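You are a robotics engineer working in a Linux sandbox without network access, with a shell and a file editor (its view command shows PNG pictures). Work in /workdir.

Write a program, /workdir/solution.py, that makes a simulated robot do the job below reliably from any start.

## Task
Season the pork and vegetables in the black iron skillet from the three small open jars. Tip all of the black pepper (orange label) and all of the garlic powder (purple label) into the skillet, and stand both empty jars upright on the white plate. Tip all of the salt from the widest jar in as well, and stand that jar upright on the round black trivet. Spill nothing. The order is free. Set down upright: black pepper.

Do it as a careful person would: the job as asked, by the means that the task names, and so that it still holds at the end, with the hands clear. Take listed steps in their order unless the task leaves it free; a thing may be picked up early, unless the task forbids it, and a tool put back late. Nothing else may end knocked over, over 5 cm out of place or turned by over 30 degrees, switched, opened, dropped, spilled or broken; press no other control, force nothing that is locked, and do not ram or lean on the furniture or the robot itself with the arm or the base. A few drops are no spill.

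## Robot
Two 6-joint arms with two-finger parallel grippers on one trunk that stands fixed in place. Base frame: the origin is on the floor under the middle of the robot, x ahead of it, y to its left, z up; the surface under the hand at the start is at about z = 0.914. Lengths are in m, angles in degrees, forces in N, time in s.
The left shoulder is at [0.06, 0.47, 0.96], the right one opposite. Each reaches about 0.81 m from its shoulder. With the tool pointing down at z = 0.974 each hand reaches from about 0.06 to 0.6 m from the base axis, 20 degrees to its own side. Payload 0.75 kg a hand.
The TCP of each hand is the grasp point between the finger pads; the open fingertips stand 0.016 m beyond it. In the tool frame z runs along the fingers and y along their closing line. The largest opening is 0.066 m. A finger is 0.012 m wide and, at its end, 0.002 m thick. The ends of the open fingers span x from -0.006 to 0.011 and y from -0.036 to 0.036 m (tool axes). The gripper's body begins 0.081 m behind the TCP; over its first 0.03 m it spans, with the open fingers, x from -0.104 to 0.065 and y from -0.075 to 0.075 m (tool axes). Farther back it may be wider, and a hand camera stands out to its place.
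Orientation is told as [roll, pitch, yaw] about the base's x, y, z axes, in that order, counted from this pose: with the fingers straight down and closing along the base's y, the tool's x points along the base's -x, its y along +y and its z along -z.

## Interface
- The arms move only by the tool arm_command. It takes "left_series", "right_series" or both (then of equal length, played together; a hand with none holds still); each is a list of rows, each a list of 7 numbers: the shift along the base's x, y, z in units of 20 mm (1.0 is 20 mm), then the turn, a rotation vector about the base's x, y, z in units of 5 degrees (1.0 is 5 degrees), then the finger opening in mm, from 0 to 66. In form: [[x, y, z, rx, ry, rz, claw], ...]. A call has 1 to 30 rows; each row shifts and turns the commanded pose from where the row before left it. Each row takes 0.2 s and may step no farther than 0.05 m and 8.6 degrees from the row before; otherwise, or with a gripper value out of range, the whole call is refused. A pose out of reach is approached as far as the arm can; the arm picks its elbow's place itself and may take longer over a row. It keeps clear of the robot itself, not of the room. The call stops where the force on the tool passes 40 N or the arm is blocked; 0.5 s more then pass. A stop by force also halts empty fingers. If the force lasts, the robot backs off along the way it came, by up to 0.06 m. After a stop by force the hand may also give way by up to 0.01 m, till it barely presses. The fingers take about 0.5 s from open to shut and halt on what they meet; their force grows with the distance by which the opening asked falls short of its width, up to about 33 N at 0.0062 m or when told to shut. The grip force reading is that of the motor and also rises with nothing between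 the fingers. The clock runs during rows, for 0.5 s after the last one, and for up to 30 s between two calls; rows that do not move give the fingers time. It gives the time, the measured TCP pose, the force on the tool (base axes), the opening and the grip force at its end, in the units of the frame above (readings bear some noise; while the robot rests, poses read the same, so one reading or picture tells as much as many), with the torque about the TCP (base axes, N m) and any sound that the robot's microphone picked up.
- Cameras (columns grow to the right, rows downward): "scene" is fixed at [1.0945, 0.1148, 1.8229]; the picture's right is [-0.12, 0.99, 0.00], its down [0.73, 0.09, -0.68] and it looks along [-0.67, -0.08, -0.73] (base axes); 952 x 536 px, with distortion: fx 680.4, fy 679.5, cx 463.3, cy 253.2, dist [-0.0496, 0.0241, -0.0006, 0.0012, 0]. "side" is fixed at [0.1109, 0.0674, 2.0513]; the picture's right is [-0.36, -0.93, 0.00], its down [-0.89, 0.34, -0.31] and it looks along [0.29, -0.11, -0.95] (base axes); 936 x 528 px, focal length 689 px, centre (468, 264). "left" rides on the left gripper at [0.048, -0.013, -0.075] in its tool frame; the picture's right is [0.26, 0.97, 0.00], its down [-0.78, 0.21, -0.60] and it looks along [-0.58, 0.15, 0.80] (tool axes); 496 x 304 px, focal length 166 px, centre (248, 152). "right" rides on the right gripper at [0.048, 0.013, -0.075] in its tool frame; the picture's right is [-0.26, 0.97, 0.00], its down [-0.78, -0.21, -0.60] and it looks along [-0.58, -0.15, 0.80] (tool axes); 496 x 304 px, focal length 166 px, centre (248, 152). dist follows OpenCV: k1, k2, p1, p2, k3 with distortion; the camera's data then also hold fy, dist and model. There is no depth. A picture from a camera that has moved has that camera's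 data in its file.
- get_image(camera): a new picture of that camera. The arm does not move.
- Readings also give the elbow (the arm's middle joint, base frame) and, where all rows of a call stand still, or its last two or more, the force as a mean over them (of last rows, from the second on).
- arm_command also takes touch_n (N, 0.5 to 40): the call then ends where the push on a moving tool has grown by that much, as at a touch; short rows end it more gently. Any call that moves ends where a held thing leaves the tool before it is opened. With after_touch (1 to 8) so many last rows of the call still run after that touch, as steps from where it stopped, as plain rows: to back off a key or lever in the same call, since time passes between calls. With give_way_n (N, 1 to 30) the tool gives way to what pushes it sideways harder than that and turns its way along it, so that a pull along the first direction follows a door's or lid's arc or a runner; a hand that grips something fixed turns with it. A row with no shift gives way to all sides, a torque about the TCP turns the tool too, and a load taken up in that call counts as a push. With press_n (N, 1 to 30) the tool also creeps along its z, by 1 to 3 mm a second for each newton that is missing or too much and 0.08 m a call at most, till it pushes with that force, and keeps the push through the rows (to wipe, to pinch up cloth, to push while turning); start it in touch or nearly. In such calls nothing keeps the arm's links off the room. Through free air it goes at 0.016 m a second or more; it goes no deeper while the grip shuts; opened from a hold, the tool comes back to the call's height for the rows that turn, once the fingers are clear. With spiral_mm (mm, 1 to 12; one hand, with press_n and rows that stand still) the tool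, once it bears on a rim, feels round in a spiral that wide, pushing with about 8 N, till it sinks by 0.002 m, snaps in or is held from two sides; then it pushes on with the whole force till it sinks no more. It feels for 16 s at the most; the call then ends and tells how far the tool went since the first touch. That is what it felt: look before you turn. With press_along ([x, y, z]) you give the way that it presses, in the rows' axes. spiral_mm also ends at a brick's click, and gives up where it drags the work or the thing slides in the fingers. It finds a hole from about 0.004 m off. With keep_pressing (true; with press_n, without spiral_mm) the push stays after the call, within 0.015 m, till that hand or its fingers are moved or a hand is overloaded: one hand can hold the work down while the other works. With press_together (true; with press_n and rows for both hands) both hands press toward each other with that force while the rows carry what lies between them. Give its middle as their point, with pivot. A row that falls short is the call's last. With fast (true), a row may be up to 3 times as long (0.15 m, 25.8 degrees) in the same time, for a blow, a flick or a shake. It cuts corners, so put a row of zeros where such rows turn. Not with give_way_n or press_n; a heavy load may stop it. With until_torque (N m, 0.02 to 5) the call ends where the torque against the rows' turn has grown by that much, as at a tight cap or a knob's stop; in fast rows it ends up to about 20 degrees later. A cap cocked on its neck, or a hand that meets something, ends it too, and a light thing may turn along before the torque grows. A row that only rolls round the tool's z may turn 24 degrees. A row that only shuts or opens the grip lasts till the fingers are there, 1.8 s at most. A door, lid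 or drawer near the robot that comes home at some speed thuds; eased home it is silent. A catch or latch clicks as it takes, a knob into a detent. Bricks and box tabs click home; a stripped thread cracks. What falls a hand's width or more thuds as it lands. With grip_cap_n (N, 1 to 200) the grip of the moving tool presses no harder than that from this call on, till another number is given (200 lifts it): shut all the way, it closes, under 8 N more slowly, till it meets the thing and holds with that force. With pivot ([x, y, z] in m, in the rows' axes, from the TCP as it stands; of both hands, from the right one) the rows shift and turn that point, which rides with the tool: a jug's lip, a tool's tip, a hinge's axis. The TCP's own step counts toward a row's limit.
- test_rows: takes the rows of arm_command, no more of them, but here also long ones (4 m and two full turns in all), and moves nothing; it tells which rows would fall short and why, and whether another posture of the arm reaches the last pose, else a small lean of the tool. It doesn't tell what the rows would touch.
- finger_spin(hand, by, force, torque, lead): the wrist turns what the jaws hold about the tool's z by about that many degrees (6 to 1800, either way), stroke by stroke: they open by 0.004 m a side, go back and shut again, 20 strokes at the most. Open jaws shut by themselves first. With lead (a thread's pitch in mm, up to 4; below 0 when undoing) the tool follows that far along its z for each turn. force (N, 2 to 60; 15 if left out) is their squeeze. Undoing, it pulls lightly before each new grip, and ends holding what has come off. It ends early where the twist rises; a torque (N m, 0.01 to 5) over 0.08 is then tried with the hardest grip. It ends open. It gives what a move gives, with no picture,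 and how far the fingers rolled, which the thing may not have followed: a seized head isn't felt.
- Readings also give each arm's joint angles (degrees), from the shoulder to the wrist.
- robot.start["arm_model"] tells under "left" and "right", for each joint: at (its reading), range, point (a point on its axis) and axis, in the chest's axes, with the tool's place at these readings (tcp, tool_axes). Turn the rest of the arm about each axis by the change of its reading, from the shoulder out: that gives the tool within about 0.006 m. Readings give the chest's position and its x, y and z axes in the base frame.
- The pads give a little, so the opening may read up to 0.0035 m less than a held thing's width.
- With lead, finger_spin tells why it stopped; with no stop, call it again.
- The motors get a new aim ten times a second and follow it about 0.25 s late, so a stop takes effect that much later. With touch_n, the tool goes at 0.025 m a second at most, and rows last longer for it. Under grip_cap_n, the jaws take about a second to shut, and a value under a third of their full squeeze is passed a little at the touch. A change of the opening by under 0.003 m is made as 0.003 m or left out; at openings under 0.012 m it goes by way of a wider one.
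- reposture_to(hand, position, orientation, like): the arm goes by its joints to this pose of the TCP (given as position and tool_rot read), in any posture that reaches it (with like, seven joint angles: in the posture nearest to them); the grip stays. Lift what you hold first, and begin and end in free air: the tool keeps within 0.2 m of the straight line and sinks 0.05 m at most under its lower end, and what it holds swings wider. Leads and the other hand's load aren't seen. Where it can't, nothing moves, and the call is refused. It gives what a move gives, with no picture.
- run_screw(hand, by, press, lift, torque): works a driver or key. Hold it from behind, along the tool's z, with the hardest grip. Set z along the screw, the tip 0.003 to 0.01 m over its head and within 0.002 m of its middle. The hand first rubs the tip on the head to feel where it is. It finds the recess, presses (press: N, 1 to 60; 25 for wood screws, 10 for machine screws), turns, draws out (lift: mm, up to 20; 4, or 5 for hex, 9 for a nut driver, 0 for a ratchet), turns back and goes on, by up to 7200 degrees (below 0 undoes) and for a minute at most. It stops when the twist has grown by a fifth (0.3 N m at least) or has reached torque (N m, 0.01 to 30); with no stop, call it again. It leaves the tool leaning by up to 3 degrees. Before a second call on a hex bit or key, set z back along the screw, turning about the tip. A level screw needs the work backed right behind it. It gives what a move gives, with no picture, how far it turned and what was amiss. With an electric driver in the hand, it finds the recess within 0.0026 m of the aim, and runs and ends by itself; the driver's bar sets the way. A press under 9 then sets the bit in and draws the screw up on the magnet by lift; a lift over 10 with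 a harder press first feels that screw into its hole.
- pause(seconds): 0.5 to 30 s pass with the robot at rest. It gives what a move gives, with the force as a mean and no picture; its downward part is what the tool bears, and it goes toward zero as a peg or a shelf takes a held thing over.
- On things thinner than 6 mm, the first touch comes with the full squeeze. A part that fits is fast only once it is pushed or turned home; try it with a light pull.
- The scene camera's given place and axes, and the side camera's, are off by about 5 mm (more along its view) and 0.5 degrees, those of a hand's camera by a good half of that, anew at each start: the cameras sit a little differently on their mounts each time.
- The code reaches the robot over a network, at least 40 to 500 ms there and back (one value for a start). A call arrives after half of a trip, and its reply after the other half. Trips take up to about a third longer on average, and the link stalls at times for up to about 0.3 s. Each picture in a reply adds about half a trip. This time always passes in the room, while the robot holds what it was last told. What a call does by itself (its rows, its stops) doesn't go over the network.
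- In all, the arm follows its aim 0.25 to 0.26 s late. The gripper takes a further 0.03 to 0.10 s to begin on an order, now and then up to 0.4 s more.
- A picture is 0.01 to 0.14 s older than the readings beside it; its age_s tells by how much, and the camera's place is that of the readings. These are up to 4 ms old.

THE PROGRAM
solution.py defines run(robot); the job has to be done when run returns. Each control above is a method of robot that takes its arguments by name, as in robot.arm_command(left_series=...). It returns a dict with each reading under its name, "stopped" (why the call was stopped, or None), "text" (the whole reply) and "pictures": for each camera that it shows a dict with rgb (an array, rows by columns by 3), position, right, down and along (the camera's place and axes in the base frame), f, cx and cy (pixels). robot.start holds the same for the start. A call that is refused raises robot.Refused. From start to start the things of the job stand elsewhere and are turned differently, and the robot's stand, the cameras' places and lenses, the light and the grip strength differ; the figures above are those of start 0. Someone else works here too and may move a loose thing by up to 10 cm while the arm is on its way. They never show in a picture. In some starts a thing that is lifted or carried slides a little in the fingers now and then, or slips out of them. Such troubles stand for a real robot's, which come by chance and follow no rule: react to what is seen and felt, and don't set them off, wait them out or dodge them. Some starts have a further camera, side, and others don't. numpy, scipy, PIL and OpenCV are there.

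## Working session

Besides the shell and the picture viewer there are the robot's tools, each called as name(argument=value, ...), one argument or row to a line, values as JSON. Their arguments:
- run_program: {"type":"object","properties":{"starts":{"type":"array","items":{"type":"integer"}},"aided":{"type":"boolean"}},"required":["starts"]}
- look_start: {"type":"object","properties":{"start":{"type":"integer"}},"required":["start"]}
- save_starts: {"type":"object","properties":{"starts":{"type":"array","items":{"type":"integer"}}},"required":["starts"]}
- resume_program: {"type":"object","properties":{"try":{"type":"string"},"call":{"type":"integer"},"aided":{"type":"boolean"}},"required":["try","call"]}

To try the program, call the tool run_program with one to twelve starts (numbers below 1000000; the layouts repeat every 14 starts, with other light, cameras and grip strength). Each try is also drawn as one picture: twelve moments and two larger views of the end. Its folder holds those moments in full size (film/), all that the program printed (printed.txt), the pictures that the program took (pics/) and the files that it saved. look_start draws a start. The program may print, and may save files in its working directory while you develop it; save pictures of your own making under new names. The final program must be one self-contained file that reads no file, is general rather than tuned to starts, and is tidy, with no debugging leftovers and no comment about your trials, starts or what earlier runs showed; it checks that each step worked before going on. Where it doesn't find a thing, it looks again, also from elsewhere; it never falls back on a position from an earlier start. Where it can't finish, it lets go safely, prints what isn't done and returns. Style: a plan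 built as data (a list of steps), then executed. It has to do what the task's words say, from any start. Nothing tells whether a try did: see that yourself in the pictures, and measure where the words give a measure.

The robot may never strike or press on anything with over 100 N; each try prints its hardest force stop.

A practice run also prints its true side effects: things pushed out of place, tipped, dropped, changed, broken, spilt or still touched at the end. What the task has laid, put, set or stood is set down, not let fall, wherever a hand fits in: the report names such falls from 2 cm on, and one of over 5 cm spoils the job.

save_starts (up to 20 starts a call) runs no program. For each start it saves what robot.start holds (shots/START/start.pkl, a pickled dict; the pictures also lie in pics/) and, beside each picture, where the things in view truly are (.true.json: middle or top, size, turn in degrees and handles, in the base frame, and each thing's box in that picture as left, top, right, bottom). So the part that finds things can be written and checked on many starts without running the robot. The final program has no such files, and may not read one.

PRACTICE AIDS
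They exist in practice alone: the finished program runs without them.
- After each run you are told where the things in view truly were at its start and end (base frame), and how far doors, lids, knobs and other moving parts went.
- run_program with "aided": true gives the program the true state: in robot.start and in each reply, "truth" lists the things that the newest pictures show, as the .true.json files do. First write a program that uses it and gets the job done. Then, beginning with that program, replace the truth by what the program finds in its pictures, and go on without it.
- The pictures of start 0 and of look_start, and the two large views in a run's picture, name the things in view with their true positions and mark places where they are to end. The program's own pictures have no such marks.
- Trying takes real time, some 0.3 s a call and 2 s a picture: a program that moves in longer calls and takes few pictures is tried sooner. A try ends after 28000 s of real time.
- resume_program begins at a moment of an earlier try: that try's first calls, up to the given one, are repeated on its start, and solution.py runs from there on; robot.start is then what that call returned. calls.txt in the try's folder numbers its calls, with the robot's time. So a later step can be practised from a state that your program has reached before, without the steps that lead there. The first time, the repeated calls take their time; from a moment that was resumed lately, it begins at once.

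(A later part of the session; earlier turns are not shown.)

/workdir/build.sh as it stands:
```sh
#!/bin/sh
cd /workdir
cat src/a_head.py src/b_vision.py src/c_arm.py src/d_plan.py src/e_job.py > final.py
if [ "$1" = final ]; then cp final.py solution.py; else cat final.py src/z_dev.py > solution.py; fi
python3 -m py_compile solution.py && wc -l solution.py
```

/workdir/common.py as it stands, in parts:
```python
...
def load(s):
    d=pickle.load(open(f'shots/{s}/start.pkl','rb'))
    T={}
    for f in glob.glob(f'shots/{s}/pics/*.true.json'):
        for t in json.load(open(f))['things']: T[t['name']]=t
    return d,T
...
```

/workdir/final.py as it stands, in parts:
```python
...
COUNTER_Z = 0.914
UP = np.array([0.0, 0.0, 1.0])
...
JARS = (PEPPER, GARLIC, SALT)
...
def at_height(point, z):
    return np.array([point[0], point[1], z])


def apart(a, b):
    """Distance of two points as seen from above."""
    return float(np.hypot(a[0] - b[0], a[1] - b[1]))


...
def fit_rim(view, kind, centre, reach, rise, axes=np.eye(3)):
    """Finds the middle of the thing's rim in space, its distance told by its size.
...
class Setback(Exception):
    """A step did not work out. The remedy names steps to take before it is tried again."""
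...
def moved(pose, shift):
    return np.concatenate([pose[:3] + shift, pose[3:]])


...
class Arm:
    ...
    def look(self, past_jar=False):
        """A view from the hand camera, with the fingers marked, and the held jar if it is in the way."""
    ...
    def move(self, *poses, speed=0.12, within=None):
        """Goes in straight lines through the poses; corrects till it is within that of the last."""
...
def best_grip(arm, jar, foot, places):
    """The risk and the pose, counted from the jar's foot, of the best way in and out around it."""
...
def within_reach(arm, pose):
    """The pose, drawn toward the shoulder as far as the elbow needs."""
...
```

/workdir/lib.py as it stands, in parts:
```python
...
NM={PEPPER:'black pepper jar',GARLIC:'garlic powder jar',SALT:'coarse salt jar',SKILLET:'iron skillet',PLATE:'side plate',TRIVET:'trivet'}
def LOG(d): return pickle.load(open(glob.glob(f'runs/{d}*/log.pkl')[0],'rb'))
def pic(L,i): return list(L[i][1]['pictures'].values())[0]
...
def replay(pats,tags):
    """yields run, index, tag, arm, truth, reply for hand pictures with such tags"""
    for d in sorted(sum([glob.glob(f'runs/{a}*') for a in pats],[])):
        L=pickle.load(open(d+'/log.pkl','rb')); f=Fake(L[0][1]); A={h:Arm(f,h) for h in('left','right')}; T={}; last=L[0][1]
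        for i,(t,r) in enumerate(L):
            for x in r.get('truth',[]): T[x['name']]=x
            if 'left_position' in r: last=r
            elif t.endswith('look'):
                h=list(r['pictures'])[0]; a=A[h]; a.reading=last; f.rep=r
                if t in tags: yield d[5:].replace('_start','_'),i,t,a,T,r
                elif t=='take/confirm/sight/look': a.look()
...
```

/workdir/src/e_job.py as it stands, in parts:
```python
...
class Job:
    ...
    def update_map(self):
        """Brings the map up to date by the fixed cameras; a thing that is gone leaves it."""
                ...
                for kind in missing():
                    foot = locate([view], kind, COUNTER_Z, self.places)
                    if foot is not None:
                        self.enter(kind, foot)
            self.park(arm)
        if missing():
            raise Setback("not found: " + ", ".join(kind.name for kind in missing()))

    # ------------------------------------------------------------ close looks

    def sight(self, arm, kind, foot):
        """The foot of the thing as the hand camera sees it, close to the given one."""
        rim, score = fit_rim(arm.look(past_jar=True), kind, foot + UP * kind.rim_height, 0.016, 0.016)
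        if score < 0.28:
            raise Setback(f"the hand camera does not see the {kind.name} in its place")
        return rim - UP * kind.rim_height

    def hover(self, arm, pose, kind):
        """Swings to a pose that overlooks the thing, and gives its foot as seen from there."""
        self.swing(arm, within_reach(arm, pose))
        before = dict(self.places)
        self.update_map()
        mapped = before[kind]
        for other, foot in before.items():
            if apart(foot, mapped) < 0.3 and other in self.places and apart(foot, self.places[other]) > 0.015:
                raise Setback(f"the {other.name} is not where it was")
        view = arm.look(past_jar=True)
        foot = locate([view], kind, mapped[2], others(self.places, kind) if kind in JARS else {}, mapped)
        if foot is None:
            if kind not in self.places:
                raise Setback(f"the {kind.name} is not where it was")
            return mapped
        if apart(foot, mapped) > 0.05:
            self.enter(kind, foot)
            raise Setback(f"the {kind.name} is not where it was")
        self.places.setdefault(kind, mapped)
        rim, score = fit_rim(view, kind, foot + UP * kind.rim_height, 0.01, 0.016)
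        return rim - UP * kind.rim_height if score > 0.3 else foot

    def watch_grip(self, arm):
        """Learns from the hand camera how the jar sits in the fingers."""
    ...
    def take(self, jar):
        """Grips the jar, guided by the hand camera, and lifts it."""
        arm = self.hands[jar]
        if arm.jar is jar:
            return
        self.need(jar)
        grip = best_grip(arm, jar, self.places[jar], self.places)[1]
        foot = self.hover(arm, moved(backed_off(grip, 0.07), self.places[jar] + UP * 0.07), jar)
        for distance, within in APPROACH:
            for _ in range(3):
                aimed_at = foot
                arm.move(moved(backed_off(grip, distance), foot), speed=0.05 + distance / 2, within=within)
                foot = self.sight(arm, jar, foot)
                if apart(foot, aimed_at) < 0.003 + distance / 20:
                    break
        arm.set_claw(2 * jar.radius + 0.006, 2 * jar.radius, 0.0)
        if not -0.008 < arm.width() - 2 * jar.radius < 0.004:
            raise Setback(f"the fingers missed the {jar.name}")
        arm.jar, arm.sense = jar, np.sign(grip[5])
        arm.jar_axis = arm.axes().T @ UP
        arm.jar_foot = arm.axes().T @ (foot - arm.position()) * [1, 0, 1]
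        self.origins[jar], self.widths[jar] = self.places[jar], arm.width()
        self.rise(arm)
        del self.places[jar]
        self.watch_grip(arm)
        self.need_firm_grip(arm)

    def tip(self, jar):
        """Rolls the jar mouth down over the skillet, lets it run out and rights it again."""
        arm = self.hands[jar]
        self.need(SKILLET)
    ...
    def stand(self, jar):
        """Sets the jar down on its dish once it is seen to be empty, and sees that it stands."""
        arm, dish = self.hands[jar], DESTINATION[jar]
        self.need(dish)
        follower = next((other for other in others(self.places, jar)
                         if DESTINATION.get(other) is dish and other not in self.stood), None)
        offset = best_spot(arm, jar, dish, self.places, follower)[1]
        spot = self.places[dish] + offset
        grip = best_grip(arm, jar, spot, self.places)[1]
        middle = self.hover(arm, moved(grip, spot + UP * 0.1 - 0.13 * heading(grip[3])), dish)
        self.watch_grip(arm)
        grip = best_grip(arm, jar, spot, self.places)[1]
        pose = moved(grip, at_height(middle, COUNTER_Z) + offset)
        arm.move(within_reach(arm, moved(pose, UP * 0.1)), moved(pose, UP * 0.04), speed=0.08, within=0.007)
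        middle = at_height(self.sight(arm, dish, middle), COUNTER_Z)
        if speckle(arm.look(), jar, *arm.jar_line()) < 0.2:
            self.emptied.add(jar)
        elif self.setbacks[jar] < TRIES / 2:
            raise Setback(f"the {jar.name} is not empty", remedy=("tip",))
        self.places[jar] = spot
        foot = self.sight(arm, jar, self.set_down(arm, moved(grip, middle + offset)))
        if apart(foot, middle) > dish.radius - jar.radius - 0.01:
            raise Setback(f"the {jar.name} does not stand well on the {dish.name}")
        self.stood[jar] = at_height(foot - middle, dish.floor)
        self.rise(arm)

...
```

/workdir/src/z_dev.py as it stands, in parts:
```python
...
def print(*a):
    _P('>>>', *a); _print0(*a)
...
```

View /workdir/runs/009_start14/film.png

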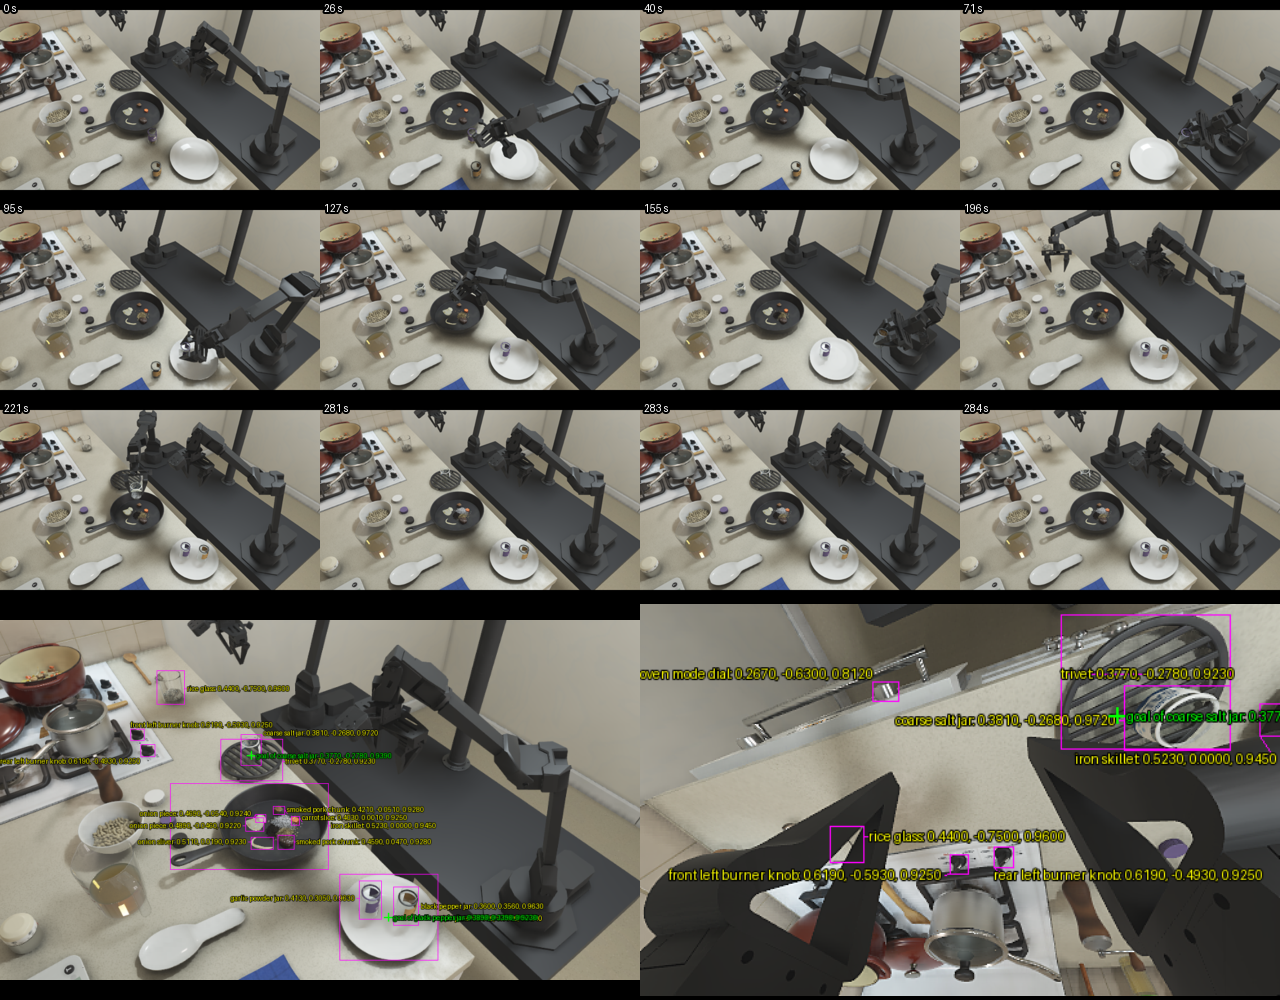

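```bash
cd /workdir; grep -n -B3 'fit black pepper jar s0.[23]' runs/009_start1[23]/out.txt | cut -c1-200; grep -n -B1 'fit plate' runs/009_start1[34]/out.txt | grep -v '^--' | cut -c1-150
```

```text
runs/009_start12/out.txt-142-      locate plate [0.4336 0.3291 0.914 ] err [ 6. -4.  0.]
runs/009_start12/out.txt-143-      fit plate s0.77 shift [-4.4  3.3  6.3] err [ 1.3 -0.6  6.3]
runs/009_start12/out.txt-144-96 stand/watch_grip/look pic left
runs/009_start12/out.txt:145:      fit black pepper jar s0.37 shift [ 0.8 -0.   3.3] err [ 1.9  1.3 -0.9]
--
runs/009_start13/out.txt-160-      locate plate [0.3615 0.2585 0.914 ] err [11. -8.  0.]
runs/009_start13/out.txt-161-      fit plate s0.79 shift [-1.5  5.3 14.3] err [ 9.  -2.2 14.3]
runs/009_start13/out.txt-162-101 stand/watch_grip/look pic left
runs/009_start13/out.txt:163:      fit black pepper jar s0.28 shift [-1.9  4.  -0. ] err [ 1.5  1.8 -2.7]
runs/009_start13/out.txt-54-      locate plate [0.3635 0.2508 0.914 ] err [ 12. -15.   0.]
runs/009_start13/out.txt:55:      fit plate s0.76 shift [-4.1  7.7  9.5] err [ 8.3 -7.5  9.5]
runs/009_start13/out.txt-63-41 stand/sight/look pic left
runs/009_start13/out.txt:64:      fit plate s0.23 shift [ -3.4   1.5 -11. ] err [ 4.9 -6.  -1.5]
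runs/009_start13/out.txt-75-      locate plate [0.3654 0.2509 0.914 ] err [ 14. -15.   0.]
runs/009_start13/out.txt:76:      fit plate s0.77 shift [-6.5  8.6 10.3] err [ 7.9 -6.5 10.3]
runs/009_start13/out.txt-84-52 stand/sight/look pic left
runs/009_start13/out.txt:85:      fit plate s0.29 shift [ -4.5   1.1 -10.3] err [ 3.4 -5.4  0. ]
runs/009_start13/out.txt-160-      locate plate [0.3615 0.2585 0.914 ] err [11. -8.  0.]
runs/009_start13/out.txt:161:      fit plate s0.79 shift [-1.5  5.3 14.3] err [ 9.  -2.2 14.3]
runs/009_start13/out.txt-168-      TRUE black pepper jar [0.339, 0.295, 0.995] tilt 3
runs/009_start13/out.txt:169:      fit plate s0.60 shift [-4.1 -0.6 -8.8] err [ 4.9 -2.8  5.5]
runs/009_start14/out.txt-52-      locate plate [0.3944 0.3334 0.914 ] err [ 5. -6.  0.]
runs/009_start14/out.txt:53:      fit plate s0.75 shift [-1.   3.4  3. ] err [ 4.4 -2.2  3. ]
runs/009_start14/out.txt-61-40 stand/sight/look pic left
runs/009_start14/out.txt:62:      fit plate s0.48 shift [-0.1  2.9 -3. ] err [4.4 0.7 0. ]
runs/009_start14/out.txt-143-      locate plate [0.3965 0.3315 0.914 ] err [ 8. -8.  0.]
runs/009_start14/out.txt:144:      fit plate s0.75 shift [-4.9  4.8  5. ] err [ 2.6 -2.8  5. ]
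runs/009_start14/out.txt-150-93 stand/sight/look pic left
runs/009_start14/out.txt:151:      fit plate s0.71 shift [-0.6  3.1 -3. ] err [2.  0.4 2. ]
```

```bash
cd /workdir; cat > t_v.py <<'E'
from lib import *
items=[a.split(':') for a in sys.argv[1:]]
ims=[]
for run,idx in items:
    L=LOG(run); i=int(idx); ims.append(np.asarray(pic(L,i)['rgb'],np.uint8))
while len(ims)%2: ims.append(ims[0]*0)
M=np.vstack([np.hstack(ims[i:i+2]) for i in range(0,len(ims),2)])
cv2.imwrite('v/m.png',M[...,::-1])
E
python3 t_v.py 009_start13:41 009_start13:101 009_start14:40 009_start12:96
```

```text
(no output)
```

View /workdir/v/m.png

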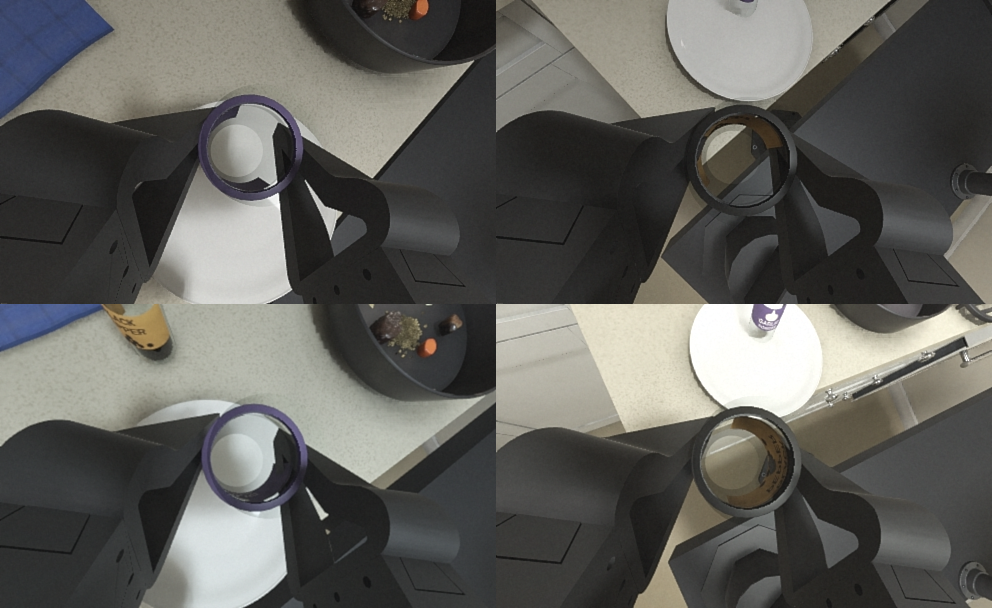

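```bash
cd /workdir; cat > t_moved.py <<'E'
from lib import *
for d in sorted(sum([glob.glob(f'runs/{a}*') for a in sys.argv[1:]],[])):
    L=pickle.load(open(d+'/log.pkl','rb')); T={}; out=[]
    for i,(t,r) in enumerate(L):
        tr=r.get('truth',[]); names=[x['name'] for x in tr]
        for x in tr:
            n=x['name']
            if names.count(n)>1 or any(w in n for w in('onion','pork','carrot')) or 'centre' not in x: continue
            if n in T and np.linalg.norm(np.subtract(T[n],x['centre']))>0.008:
                if not n.endswith('jar') or (abs(T[n][2]-x['centre'][2])<0.002 and T[n][2]<0.96): out.append((i,t,n,T[n],x['centre']))
            T[n]=x['centre']
    print(d,len(T),out)
E
python3 t_moved.py 007 008 009
```

```text
runs/007_start0 20 []
runs/007_start1 22 []
runs/007_start2 20 []
runs/007_start3 19 []
runs/007_start4 19 []
runs/007_start8 19 [(105, 'take/rise/move/follow', 'coarse salt jar', [0.536, -0.172, 0.954], [0.54, -0.16, 0.954])]
runs/008_start1 20 [(60, 'take/rise/move/follow', 'black pepper jar', [0.694, 0.401, 0.957], [0.686, 0.405, 0.957])]
runs/008_start10 20 []
runs/008_start11 20 []
runs/008_start3 20 []
runs/008_start6 19 []
runs/008_start7 20 []
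runs/008_start8 19 []
runs/008_start9 20 []
runs/009_start12 20 []
runs/009_start13 20 []
runs/009_start14 20 []
runs/009_start16 20 []
```

```bash
cd /workdir; python3 - <<'E'
p='src/e_job.py'; s=open(p).read()
s=s.replace('''        """The foot of the thing as the hand camera sees it, close to the given one."""
        rim, score = fit_rim(arm.look(past_jar=True), kind, foot + UP * kind.rim_height, 0.016, 0.016)
        if score < 0.28:
            raise Setback(f"the hand camera does not see the {kind.name} in its place")
        return rim - UP * kind.rim_height
''','''        """The foot of the thing as the hand camera sees it, close to the given one."""
        rim, score = fit_rim(arm.look(past_jar=True), kind, foot + UP * kind.rim_height, 0.016, 0.016)
        if score > 0.28:
            return rim - UP * kind.rim_height
        if kind in JARS:
            raise Setback(f"the hand camera does not see the {kind.name} in its place")
        return foot     # the fingers may hide all of a dish's rim
''')
s=s.replace('''        before = dict(self.places)
        self.update_map()
        mapped = before[kind]
        for other, foot in before.items():
            if apart(foot, mapped) < 0.3 and other in self.places and apart(foot, self.places[other]) > 0.015:
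                raise Setback(f"the {other.name} is not where it was")
        view''','''        mapped = self.places[kind]
        self.need_unmoved(mapped)
        view''')
s=s.replace('''    # ------------------------------------------------------------ close looks
''','''    def need_unmoved(self, point):
        """Makes sure by the fixed cameras that nothing near the point has been moved."""
        before = dict(self.places)
        self.update_map()
        for kind, foot in before.items():
            if apart(foot, point) < 0.3 and apart(foot, self.places.get(kind, foot)) > 0.018:
                raise Setback(f"the {kind.name} is not where it was")

    # ------------------------------------------------------------ close looks
''')
s=s.replace('''        self.watch_grip(arm)
        grip = best_grip(arm, jar, spot, self.places)[1]
        pose = moved(grip, at_height(middle, COUNTER_Z) + offset)
        arm.move(within_reach(arm, moved(pose, UP * 0.1)), moved(pose, UP * 0.04), speed=0.08, within=0.007)
        middle = at_height(self.sight(arm, dish, middle), COUNTER_Z)
''','''        pose = moved(grip, at_height(middle, COUNTER_Z) + offset)
        arm.move(within_reach(arm, moved(pose, UP * 0.1)), moved(pose, UP * 0.05), speed=0.08, within=0.009)
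        self.need_unmoved(spot)
        self.watch_grip(arm)
        grip = best_grip(arm, jar, spot, self.places)[1]
        middle = at_height(self.sight(arm, dish, middle), COUNTER_Z)
''')
open(p,'w').write(s)
E
./build.sh; sed -n '/def stand/,/def put_back/p' final.py
```

```text
1194 solution.py
    def stand(self, jar):
        """Sets the jar down on its dish once it is seen to be empty, and sees that it stands."""
        arm, dish = self.hands[jar], DESTINATION[jar]
        self.need(dish)
        follower = next((other for other in others(self.places, jar)
                         if DESTINATION.get(other) is dish and other not in self.stood), None)
        offset = best_spot(arm, jar, dish, self.places, follower)[1]
        spot = self.places[dish] + offset
        grip = best_grip(arm, jar, spot, self.places)[1]
        middle = self.hover(arm, moved(grip, spot + UP * 0.1 - 0.13 * heading(grip[3])), dish)
        pose = moved(grip, at_height(middle, COUNTER_Z) + offset)
        arm.move(within_reach(arm, moved(pose, UP * 0.1)), moved(pose, UP * 0.05), speed=0.08, within=0.009)
        self.need_unmoved(spot)
        self.watch_grip(arm)
        grip = best_grip(arm, jar, spot, self.places)[1]
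        middle = at_height(self.sight(arm, dish, middle), COUNTER_Z)
        if speckle(arm.look(), jar, *arm.jar_line()) < 0.2:
            self.emptied.add(jar)
        elif self.setbacks[jar] < TRIES / 2:
            raise Setback(f"the {jar.name} is not empty", remedy=("tip",))
        self.places[jar] = spot
        foot = self.sight(arm, jar, self.set_down(arm, moved(grip, middle + offset)))
        if apart(foot, middle) > dish.radius - jar.radius - 0.01:
            raise Setback(f"the {jar.name} does not stand well on the {dish.name}")
        self.stood[jar] = at_height(foot - middle, dish.floor)
        self.rise(arm)

    def put_back(self, jar):
```

run_program(
  starts=[27,142,1005,2019,30002,41207,250003,480011,612345,830018],
  aided=true,
)

```text
start 27: the program ran to its end; ended at 309 s after 184 calls; force stops 0; side effects: none; picture: runs/010_start27/film.png
truly, at the start (base frame, m): coarse salt jar middle [0.513, -0.271, 0.954], turned 162.0 degrees; iron skillet middle [0.473, -0.05, 0.945], turned 0.0 degrees; trivet middle [0.335, -0.312, 0.923], turned 71.0 degrees; garlic powder jar middle [0.511, 0.224, 0.957], turned 148.0 degrees; side plate middle [0.351, 0.266, 0.924], turned 96.0 degrees; black pepper jar middle [0.512, 0.391, 0.957], turned 93.0 degrees; rear left burner knob middle [0.569, -0.543, 0.925], turned to 0.0 degrees (shut 0.0, open 150.0); front left burner knob middle [0.569, -0.643, 0.925], turned to 0.0 degrees (shut 0.0, open 150.0); rice glass middle [0.39, -0.8, 0.96], turned -90.0 degrees; oven mode dial middle [0.217, -0.68, 0.812], turned to 0.0 degrees (shut 0.0, open 270.0); coarse salt cap middle [0.62, -0.33, 0.922], turned -90.0 degrees; pepper mill crank middle [0.715, -0.394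, 1.047], turned to 0.0 degrees (shut 0.0, open 360.0); smoked pork chunk middle [0.371, -0.101, 0.928], turned -90.0 degrees; top drawer middle [0.478, -0.299, 0.784], slid to 0.0 (shut 0.0, open 0.475); pot holder middle [0.653, 0.333, 0.917], its own corners [[0.552, 0.425, 0.917], [0.56, 0.238, 0.917], [0.747, 0.244, 0.917], [0.74, 0.431, 0.917]], 100% lying open; onion piece middle [0.421, -0.104, 0.925], turned -83.0 degrees
truly, at the end (base frame, m): coarse salt jar middle [0.344, -0.306, 0.972], turned 152.0 degrees; iron skillet middle [0.473, -0.05, 0.945], turned 0.0 degrees; trivet middle [0.335, -0.312, 0.923], turned 71.0 degrees; garlic powder jar middle [0.389, 0.259, 0.963], turned 158.0 degrees; side plate middle [0.351, 0.266, 0.924], turned 96.0 degrees; black pepper jar middle [0.322, 0.277, 0.963], turned 73.0 degrees; rear left burner knob middle [0.569, -0.543, 0.925], turned to 0.0 degrees (shut 0.0, open 150.0); front left burner knob middle [0.569, -0.643, 0.925], turned to 0.0 degrees (shut 0.0, open 150.0); rice glass middle [0.39, -0.8, 0.96], turned -90.0 degrees; oven mode dial middle [0.217, -0.68, 0.812], turned to 0.0 degrees (shut 0.0, open 270.0); coarse salt cap middle [0.62, -0.33, 0.922], turned -90.0 degrees; pepper mill crank middle [0.715, -0.394, 1.047], turned to 0.0 degrees (shut 0.0, open 360.0); smoked pork chunk middle [0.371, -0.101, 0.928], turned -90.0 degrees; pot holder middle [0.653, 0.333, 0.917], its own corners [[0.552, 0.425, 0.917], [0.56, 0.238, 0.917], [0.747, 0.244, 0.917], [0.74, 0.431, 0.917]], 100% lying open; top drawer middle [0.478, -0.299, 0.784], slid to 0.0 (shut 0.0, open 0.475); onion piece middle [0.419, -0.104, 0.924], turned -84.0 degrees
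truly, parts that move: rear left burner knob turns from 0 (shut) to 150 (open) degrees: 0 at the start, 0 to 0 on the way, 0 at the end; front left burner knob turns from 0 (shut) to 150 (open) degrees: 0 at the start, 0 to 0 on the way, 0 at the end; oven mode dial turns from 0 (shut) to 270 (open) degrees: 0 at the start, 0 to 0 on the way, 0 at the end; pepper mill crank turns from 0 (shut) to 360 (open) degrees: 0 at the start, 0 to 0 on the way, 0 at the end; top drawer slides from 0 (shut) to 475 (open) mm: 0 at the start, 0 to 0 on the way, 0 at the end
All three jars are emptied and stand in place.

start 142: the program ran to its end; ended at 669 s after 243 calls; force stops 5, the hardest at 54 N; side effects: garlic jar tipped; picture: runs/010_start142/film.png
truly, at the start (base frame, m): coarse salt jar middle [0.65, -0.267, 0.954], turned -102.0 degrees; iron skillet middle [0.623, 0.0, 0.945], turned 0.0 degrees; trivet middle [0.489, -0.276, 0.923], turned 77.0 degrees; garlic powder jar middle [0.654, 0.277, 0.957], turned 4.0 degrees; side plate middle [0.504, 0.274, 0.924], turned 83.0 degrees; black pepper jar middle [0.638, 0.452, 0.957], turned 164.0 degrees; oven mode dial middle [0.367, -0.63, 0.812], turned to 0.0 degrees (shut 0.0, open 270.0); rice glass middle [0.54, -0.75, 0.96], turned -90.0 degrees
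truly, at the end (base frame, m): coarse salt jar middle [0.492, -0.286, 0.972], turned -117.0 degrees; iron skillet middle [0.623, 0.0, 0.945], turned 0.0 degrees; trivet middle [0.489, -0.276, 0.923], turned 77.0 degrees; garlic powder jar middle [0.622, 0.323, 0.934], turned 40.0 degrees; side plate middle [0.504, 0.274, 0.924], turned 83.0 degrees; black pepper jar middle [0.521, 0.242, 0.963], turned 138.0 degrees; oven mode dial middle [0.367, -0.63, 0.812], turned to 0.0 degrees (shut 0.0, open 270.0); rice glass middle [0.54, -0.75, 0.96], turned -90.0 degrees
truly, parts that move: oven mode dial turns from 0 (shut) to 270 (open) degrees: 0 at the start, 0 to 0 on the way, 0 at the end; pan cupboard door turns from 0 (shut) to 108 (open) degrees: 0 at the start, 0 to 0 on the way, 0 at the end; top drawer slides from 0 (shut) to 475 (open) mm: 0 at the start, 0 to 0 on the way, 0 at the end; rear left burner knob turns from 0 (shut) to 150 (open) degrees: 0 at the start, 0 to 0 on the way, 0 at the end; pepper mill crank turns from 0 (shut) to 360 (open) degrees: 0 at the start, 0 to 0 on the way, 0 at the end; front left burner knob turns from 0 (shut) to 150 (open) degrees: 0 at the start, 0 to 0 on the way, 0 at the end
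take, garlic powder jar: the garlic powder jar slipped out of the fingers
take, garlic powder jar: the hand camera does not see the garlic powder jar in its place
take, garlic powder jar: the garlic powder jar is not where it was
take, garlic powder jar: the left arm was stopped: stopped in row 10 (left hand): the force on the tool passed its limit at 54 N (the readings are from after the stop); the commanded pose is now the measured one
take, garlic powder jar: the left arm was stopped: stopped in row 11 (left hand): the force on the tool passed its limit at 48 N (the readings are from after the stop); the commanded pose is now the measured one
take, garlic powder jar: the left arm was stopped: stopped in row 11 (left hand): the force on the tool passed its limit at 54 N (the readings are from after the stop); the commanded pose is now the measured one
take, garlic powder jar: the left arm was stopped: stopped in row 10 (left hand): the force on the tool passed its limit at 40 N (the readings are from after the stop); the commanded pose is now the measured one
take, garlic powder jar: the left arm was stopped: stopped in row 10 (left hand): the force on the tool passed its limit at 40 N (the readings are from after the stop); the commanded pose is now the measured one
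take, garlic powder jar: the left arm fell short of its goal
Not done: the garlic powder jar is not emptied; the garlic powder jar does not stand on the plate

start 1005: the program ran to its end; ended at 322 s after 195 calls; force stops 0; side effects: none; picture: runs/010_start1005/film.png
truly, at the start (base frame, m): coarse salt jar middle [0.61, -0.337, 0.954], turned 168.0 degrees; iron skillet middle [0.573, -0.05, 0.945], turned 0.0 degrees; trivet middle [0.419, -0.326, 0.923], turned -1.0 degrees; garlic powder jar middle [0.599, 0.145, 0.957], turned -132.0 degrees; side plate middle [0.427, 0.237, 0.924], turned 90.0 degrees; black pepper jar middle [0.592, 0.291, 0.957], turned 3.0 degrees; oven mode dial middle [0.317, -0.68, 0.812], turned to 0.0 degrees (shut 0.0, open 270.0); rice glass middle [0.49, -0.8, 0.96], turned -90.0 degrees; rear left burner knob middle [0.669, -0.543, 0.925], turned to 0.0 degrees (shut 0.0, open 150.0)
truly, at the end (base frame, m): coarse salt jar middle [0.418, -0.32, 0.972], turned 177.0 degrees; iron skillet middle [0.573, -0.05, 0.945], turned 0.0 degrees; trivet middle [0.419, -0.326, 0.923], turned -1.0 degrees; garlic powder jar middle [0.413, 0.262, 0.963], turned -130.0 degrees; side plate middle [0.427, 0.237, 0.924], turned 89.0 degrees; black pepper jar middle [0.449, 0.197, 0.963], turned -10.0 degrees; oven mode dial middle [0.317, -0.68, 0.812], turned to 0.0 degrees (shut 0.0, open 270.0); rice glass middle [0.49, -0.8, 0.96], turned -90.0 degrees; rear left burner knob middle [0.669, -0.543, 0.925], turned to 0.0 degrees (shut 0.0, open 150.0)
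truly, parts that move: oven mode dial turns from 0 (shut) to 270 (open) degrees: 0 at the start, 0 to 0 on the way, 0 at the end; rear left burner knob turns from 0 (shut) to 150 (open) degrees: 0 at the start, 0 to 0 on the way, 0 at the end; top drawer slides from 0 (shut) to 475 (open) mm: 0 at the start, 0 to 0 on the way, 0 at the end; pepper mill crank turns from 0 (shut) to 360 (open) degrees: 0 at the start, 0 to 0 on the way, 0 at the end; front left burner knob turns from 0 (shut) to 150 (open) degrees: 0 at the start, 0 to 0 on the way, 0 at the end
All three jars are emptied and stand in place.

start 2019: the program ran to its end; ended at 350 s after 181 calls; force stops 0; side effects: none; picture: runs/010_start2019/film.png
truly, at the start (base frame, m): coarse salt jar middle [0.651, -0.351, 0.954], turned 149.0 degrees; iron skillet middle [0.623, -0.05, 0.945], turned 0.0 degrees; trivet middle [0.5, -0.31, 0.923], turned -90.0 degrees; garlic powder jar middle [0.659, 0.227, 0.957], turned 180.0 degrees; side plate middle [0.499, 0.216, 0.924], turned 84.0 degrees; black pepper jar middle [0.65, 0.345, 0.957], turned -80.0 degrees; oven mode dial middle [0.367, -0.68, 0.812], turned to 0.0 degrees (shut 0.0, open 270.0)
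truly, at the end (base frame, m): coarse salt jar middle [0.504, -0.307, 0.972], turned 149.0 degrees; iron skillet middle [0.623, -0.05, 0.945], turned 0.0 degrees; trivet middle [0.5, -0.31, 0.923], turned -90.0 degrees; garlic powder jar middle [0.47, 0.241, 0.963], turned 170.0 degrees; side plate middle [0.499, 0.216, 0.924], turned 84.0 degrees; black pepper jar middle [0.522, 0.191, 0.963], turned -100.0 degrees; oven mode dial middle [0.367, -0.68, 0.812], turned to 0.0 degrees (shut 0.0, open 270.0)
truly, parts that move: oven mode dial turns from 0 (shut) to 270 (open) degrees: 0 at the start, 0 to 0 on the way, 0 at the end; rear left burner knob turns from 0 (shut) to 150 (open) degrees: 0 at the start, 0 to 0 on the way, 0 at the end; top drawer slides from 0 (shut) to 475 (open) mm: 0 at the start, 0 to 0 on the way, 0 at the end; pepper mill crank turns from 0 (shut) to 360 (open) degrees: 0 at the start, 0 to 0 on the way, 0 at the end; front left burner knob turns from 0 (shut) to 150 (open) degrees: 0 at the start, 0 to 0 on the way, 0 at the end
All three jars are emptied and stand in place.

start 30002: the program ran to its end; ended at 330 s after 178 calls; force stops 0; side effects: none; picture: runs/010_start30002/film.png
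truly, at the start (base frame, m): coarse salt jar middle [0.543, -0.256, 0.954], turned -42.0 degrees; iron skillet middle [0.523, 0.0, 0.945], turned 0.0 degrees; trivet middle [0.377, -0.278, 0.923], turned 102.0 degrees; garlic powder jar middle [0.481, 0.166, 0.957], turned -177.0 degrees; side plate middle [0.389, 0.339, 0.924], turned -99.0 degrees; black pepper jar middle [0.557, 0.309, 0.957], turned -144.0 degrees; rice glass middle [0.44, -0.75, 0.96], turned -90.0 degrees; oven mode dial middle [0.267, -0.63, 0.812], turned to 0.0 degrees (shut 0.0, open 270.0); rear left burner knob middle [0.619, -0.493, 0.925], turned to 0.0 degrees (shut 0.0, open 150.0); front left burner knob middle [0.619, -0.593, 0.925], turned to 0.0 degrees (shut 0.0, open 150.0)
truly, at the end (base frame, m): coarse salt jar middle [0.379, -0.268, 0.972], turned -51.0 degrees; iron skillet middle [0.523, 0.0, 0.945], turned 0.0 degrees; trivet middle [0.377, -0.278, 0.923], turned 102.0 degrees; garlic powder jar middle [0.41, 0.306, 0.963], turned -143.0 degrees; side plate middle [0.389, 0.339, 0.924], turned -99.0 degrees; black pepper jar middle [0.379, 0.365, 0.963], turned -149.0 degrees; rice glass middle [0.44, -0.75, 0.96], turned -90.0 degrees; oven mode dial middle [0.267, -0.63, 0.812], turned to 0.0 degrees (shut 0.0, open 270.0); rear left burner knob middle [0.619, -0.493, 0.925], turned to 0.0 degrees (shut 0.0, open 150.0); front left burner knob middle [0.619, -0.593, 0.925], turned to 0.0 degrees (shut 0.0, open 150.0)
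truly, parts that move: oven mode dial turns from 0 (shut) to 270 (open) degrees: 0 at the start, 0 to 0 on the way, 0 at the end; rear left burner knob turns from 0 (shut) to 150 (open) degrees: 0 at the start, 0 to 0 on the way, 0 at the end; front left burner knob turns from 0 (shut) to 150 (open) degrees: 0 at the start, 0 to 0 on the way, 0 at the end; top drawer slides from 0 (shut) to 475 (open) mm: 0 at the start, 0 to 0 on the way, 0 at the end; pepper mill crank turns from 0 (shut) to 360 (open) degrees: 0 at the start, 0 to 0 on the way, 0 at the end
All three jars are emptied and stand in place.

start 41207: the program ran to its end; ended at 308 s after 185 calls; force stops 0; side effects: none; picture: runs/010_start41207/film.png
truly, at the start (base frame, m): coarse salt jar middle [0.612, -0.306, 0.954], turned -109.0 degrees; iron skillet middle [0.573, -0.05, 0.945], turned 0.0 degrees; trivet middle [0.47, -0.33, 0.923], turned -91.0 degrees; garlic powder jar middle [0.612, 0.12, 0.957], turned 27.0 degrees; side plate middle [0.442, 0.233, 0.924], turned 78.0 degrees; black pepper jar middle [0.608, 0.351, 0.957], turned -29.0 degrees; oven mode dial middle [0.317, -0.68, 0.812], turned to 0.0 degrees (shut 0.0, open 270.0); rice glass middle [0.49, -0.8, 0.96], turned -90.0 degrees; rear left burner knob middle [0.669, -0.543, 0.925], turned to 0.0 degrees (shut 0.0, open 150.0)
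truly, at the end (base frame, m): coarse salt jar middle [0.481, -0.326, 0.972], turned -107.0 degrees; iron skillet middle [0.573, -0.05, 0.945], turned 0.0 degrees; trivet middle [0.47, -0.33, 0.923], turned -91.0 degrees; garlic powder jar middle [0.482, 0.234, 0.963], turned 32.0 degrees; side plate middle [0.442, 0.233, 0.924], turned 78.0 degrees; black pepper jar middle [0.414, 0.252, 0.963], turned -41.0 degrees; oven mode dial middle [0.317, -0.68, 0.812], turned to 0.0 degrees (shut 0.0, open 270.0); rice glass middle [0.49, -0.8, 0.96], turned -90.0 degrees; rear left burner knob middle [0.669, -0.543, 0.925], turned to 0.0 degrees (shut 0.0, open 150.0)
truly, parts that move: oven mode dial turns from 0 (shut) to 270 (open) degrees: 0 at the start, 0 to 0 on the way, 0 at the end; rear left burner knob turns from 0 (shut) to 150 (open) degrees: 0 at the start, 0 to 0 on the way, 0 at the end; pepper mill crank turns from 0 (shut) to 360 (open) degrees: 0 at the start, 0 to 0 on the way, 0 at the end; top drawer slides from 0 (shut) to 475 (open) mm: 0 at the start, 0 to 0 on the way, 0 at the end; front left burner knob turns from 0 (shut) to 150 (open) degrees: 0 at the start, 0 to 0 on the way, 0 at the end
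All three jars are emptied and stand in place.

start 250003: the program ran to its end; ended at 320 s after 189 calls; force stops 0; side effects: none; picture: runs/010_start250003/film.png
truly, at the start (base frame, m): coarse salt jar middle [0.612, -0.306, 0.954], turned -109.0 degrees; iron skillet middle [0.573, -0.05, 0.945], turned 0.0 degrees; trivet middle [0.47, -0.33, 0.923], turned -91.0 degrees; garlic powder jar middle [0.612, 0.12, 0.957], turned 27.0 degrees; side plate middle [0.442, 0.233, 0.924], turned 78.0 degrees; black pepper jar middle [0.608, 0.351, 0.957], turned -29.0 degrees; oven mode dial middle [0.317, -0.68, 0.812], turned to 0.0 degrees (shut 0.0, open 270.0); rice glass middle [0.49, -0.8, 0.96], turned -90.0 degrees; rear left burner knob middle [0.669, -0.543, 0.925], turned to 0.0 degrees (shut 0.0, open 150.0)
truly, at the end (base frame, m): coarse salt jar middle [0.474, -0.322, 0.972], turned -108.0 degrees; iron skillet middle [0.573, -0.05, 0.945], turned 0.0 degrees; trivet middle [0.47, -0.33, 0.923], turned -91.0 degrees; garlic powder jar middle [0.483, 0.234, 0.963], turned 37.0 degrees; side plate middle [0.442, 0.233, 0.924], turned 78.0 degrees; black pepper jar middle [0.416, 0.253, 0.963], turned -48.0 degrees; oven mode dial middle [0.317, -0.68, 0.812], turned to 0.0 degrees (shut 0.0, open 270.0); rice glass middle [0.49, -0.8, 0.96], turned -90.0 degrees; rear left burner knob middle [0.669, -0.543, 0.925], turned to 0.0 degrees (shut 0.0, open 150.0)
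truly, parts that move: oven mode dial turns from 0 (shut) to 270 (open) degrees: 0 at the start, 0 to 0 on the way, 0 at the end; rear left burner knob turns from 0 (shut) to 150 (open) degrees: 0 at the start, 0 to 0 on the way, 0 at the end; pepper mill crank turns from 0 (shut) to 360 (open) degrees: 0 at the start, 0 to 0 on the way, 0 at the end; top drawer slides from 0 (shut) to 475 (open) mm: 0 at the start, 0 to 0 on the way, 0 at the end; front left burner knob turns from 0 (shut) to 150 (open) degrees: 0 at the start, 0 to 0 on the way, 0 at the end
All three jars are emptied and stand in place.

start 480011: the program ran to its end; ended at 346 s after 210 calls; force stops 0; side effects: none; picture: runs/010_start480011/film.png
truly, at the start (base frame, m): coarse salt jar middle [0.618, -0.225, 0.954], turned 152.0 degrees; iron skillet middle [0.623, 0.0, 0.945], turned 0.0 degrees; trivet middle [0.513, -0.377, 0.923], turned 176.0 degrees; garlic powder jar middle [0.662, 0.185, 0.957], turned 161.0 degrees; side plate middle [0.5, 0.29, 0.924], turned -82.0 degrees; black pepper jar middle [0.655, 0.422, 0.957], turned -147.0 degrees; oven mode dial middle [0.367, -0.63, 0.812], turned to 0.0 degrees (shut 0.0, open 270.0); rice glass middle [0.54, -0.75, 0.96], turned -90.0 degrees
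truly, at the end (base frame, m): coarse salt jar middle [0.511, -0.375, 0.972], turned 134.0 degrees; iron skillet middle [0.623, 0.0, 0.945], turned 0.0 degrees; trivet middle [0.513, -0.377, 0.923], turned 176.0 degrees; garlic powder jar middle [0.532, 0.271, 0.963], turned 160.0 degrees; side plate middle [0.5, 0.29, 0.924], turned -82.0 degrees; black pepper jar middle [0.485, 0.324, 0.963], turned -160.0 degrees; oven mode dial middle [0.367, -0.63, 0.812], turned to 0.0 degrees (shut 0.0, open 270.0); rice glass middle [0.54, -0.75, 0.96], turned -90.0 degrees
truly, parts that move: oven mode dial turns from 0 (shut) to 270 (open) degrees: 0 at the start, 0 to 0 on the way, 0 at the end; rear left burner knob turns from 0 (shut) to 150 (open) degrees: 0 at the start, 0 to 0 on the way, 0 at the end; top drawer slides from 0 (shut) to 475 (open) mm: 0 at the start, 0 to 0 on the way, 0 at the end; front left burner knob turns from 0 (shut) to 150 (open) degrees: 0 at the start, 0 to 0 on the way, 0 at the end; pepper mill crank turns from 0 (shut) to 360 (open) degrees: 0 at the start, 0 to 0 on the way, 0 at the end
take, salt jar: the salt jar slipped out of the fingers
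All three jars are emptied and stand in place.

start 612345: the program ran to its end; ended at 317 s after 189 calls; force stops 0; side effects: none; picture: runs/010_start612345/film.png
truly, at the start (base frame, m): coarse salt jar middle [0.513, -0.271, 0.954], turned 162.0 degrees; iron skillet middle [0.473, -0.05, 0.945], turned 0.0 degrees; trivet middle [0.335, -0.312, 0.923], turned 71.0 degrees; garlic powder jar middle [0.511, 0.224, 0.957], turned 148.0 degrees; side plate middle [0.351, 0.266, 0.924], turned 96.0 degrees; black pepper jar middle [0.512, 0.391, 0.957], turned 93.0 degrees; rear left burner knob middle [0.569, -0.543, 0.925], turned to 0.0 degrees (shut 0.0, open 150.0); smoked pork chunk middle [0.409, -0.003, 0.928], turned -90.0 degrees; carrot slice middle [0.36, -0.05, 0.925], turned -90.0 degrees; front left burner knob middle [0.569, -0.643, 0.925], turned to 0.0 degrees (shut 0.0, open 150.0); rice glass middle [0.39, -0.8, 0.96], turned -90.0 degrees; onion sliver middle [0.461, -0.031, 0.923], turned -90.0 degrees; oven mode dial middle [0.217, -0.68, 0.812], turned to 0.0 degrees (shut 0.0, open 270.0); smoked pork chunk middle [0.371, -0.101, 0.928], turned -90.0 degrees; coarse salt cap middle [0.62, -0.33, 0.922], turned -90.0 degrees; onion piece middle [0.421, -0.104, 0.925], turned -83.0 degrees
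truly, at the end (base frame, m): coarse salt jar middle [0.345, -0.312, 0.972], turned 152.0 degrees; iron skillet middle [0.473, -0.05, 0.945], turned 0.0 degrees; trivet middle [0.335, -0.312, 0.923], turned 71.0 degrees; garlic powder jar middle [0.385, 0.239, 0.963], turned 157.0 degrees; side plate middle [0.351, 0.266, 0.924], turned 96.0 degrees; black pepper jar middle [0.337, 0.29, 0.963], turned 71.0 degrees; smoked pork chunk middle [0.409, -0.003, 0.928], turned -90.0 degrees; rear left burner knob middle [0.569, -0.543, 0.925], turned to 0.0 degrees (shut 0.0, open 150.0); carrot slice middle [0.36, -0.05, 0.925], turned -90.0 degrees; front left burner knob middle [0.569, -0.643, 0.925], turned to 0.0 degrees (shut 0.0, open 150.0); onion sliver middle [0.461, -0.031, 0.923], turned -90.0 degrees; rice glass middle [0.39, -0.8, 0.96], turned -90.0 degrees; smoked pork chunk middle [0.371, -0.101, 0.928], turned -90.0 degrees; oven mode dial middle [0.217, -0.68, 0.812], turned to 0.0 degrees (shut 0.0, open 270.0); coarse salt cap middle [0.62, -0.33, 0.922], turned -90.0 degrees; onion piece middle [0.419, -0.104, 0.924], turned -84.0 degrees
truly, parts that move: rear left burner knob turns from 0 (shut) to 150 (open) degrees: 0 at the start, 0 to 0 on the way, 0 at the end; front left burner knob turns from 0 (shut) to 150 (open) degrees: 0 at the start, 0 to 0 on the way, 0 at the end; oven mode dial turns from 0 (shut) to 270 (open) degrees: 0 at the start, 0 to 0 on the way, 0 at the end; top drawer slides from 0 (shut) to 475 (open) mm: 0 at the start, 0 to 0 on the way, 0 at the end; pepper mill crank turns from 0 (shut) to 360 (open) degrees: 0 at the start, 0 to 0 on the way, 0 at the end
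All three jars are emptied and stand in place.

start 830018: the program ran to its end; ended at 346 s after 179 calls; force stops 0; side effects: none; picture: runs/010_start830018/film.png
truly, at the start (base frame, m): coarse salt jar middle [0.543, -0.256, 0.954], turned -42.0 degrees; iron skillet middle [0.523, 0.0, 0.945], turned 0.0 degrees; trivet middle [0.377, -0.278, 0.923], turned 102.0 degrees; garlic powder jar middle [0.481, 0.166, 0.957], turned -177.0 degrees; side plate middle [0.389, 0.339, 0.924], turned -99.0 degrees; black pepper jar middle [0.557, 0.309, 0.957], turned -144.0 degrees; rice glass middle [0.44, -0.75, 0.96], turned -90.0 degrees; oven mode dial middle [0.267, -0.63, 0.812], turned to 0.0 degrees (shut 0.0, open 270.0); rear left burner knob middle [0.619, -0.493, 0.925], turned to 0.0 degrees (shut 0.0, open 150.0); front left burner knob middle [0.619, -0.593, 0.925], turned to 0.0 degrees (shut 0.0, open 150.0)
truly, at the end (base frame, m): coarse salt jar middle [0.38, -0.269, 0.972], turned -49.0 degrees; iron skillet middle [0.523, 0.0, 0.945], turned 0.0 degrees; trivet middle [0.377, -0.278, 0.923], turned 102.0 degrees; garlic powder jar middle [0.408, 0.298, 0.963], turned -141.0 degrees; side plate middle [0.389, 0.339, 0.924], turned -99.0 degrees; black pepper jar middle [0.375, 0.37, 0.963], turned -119.0 degrees; rice glass middle [0.44, -0.75, 0.96], turned -90.0 degrees; oven mode dial middle [0.267, -0.63, 0.812], turned to 0.0 degrees (shut 0.0, open 270.0); rear left burner knob middle [0.619, -0.493, 0.925], turned to 0.0 degrees (shut 0.0, open 150.0); front left burner knob middle [0.619, -0.593, 0.925], turned to 0.0 degrees (shut 0.0, open 150.0)
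truly, parts that move: oven mode dial turns from 0 (shut) to 270 (open) degrees: 0 at the start, 0 to 0 on the way, 0 at the end; rear left burner knob turns from 0 (shut) to 150 (open) degrees: 0 at the start, 0 to 0 on the way, 0 at the end; front left burner knob turns from 0 (shut) to 150 (open) degrees: 0 at the start, 0 to 0 on the way, 0 at the end; top drawer slides from 0 (shut) to 475 (open) mm: 0 at the start, 0 to 0 on the way, 0 at the end; pepper mill crank turns from 0 (shut) to 360 (open) degrees: 0 at the start, 0 to 0 on the way, 0 at the end
All three jars are emptied and stand in place.
```

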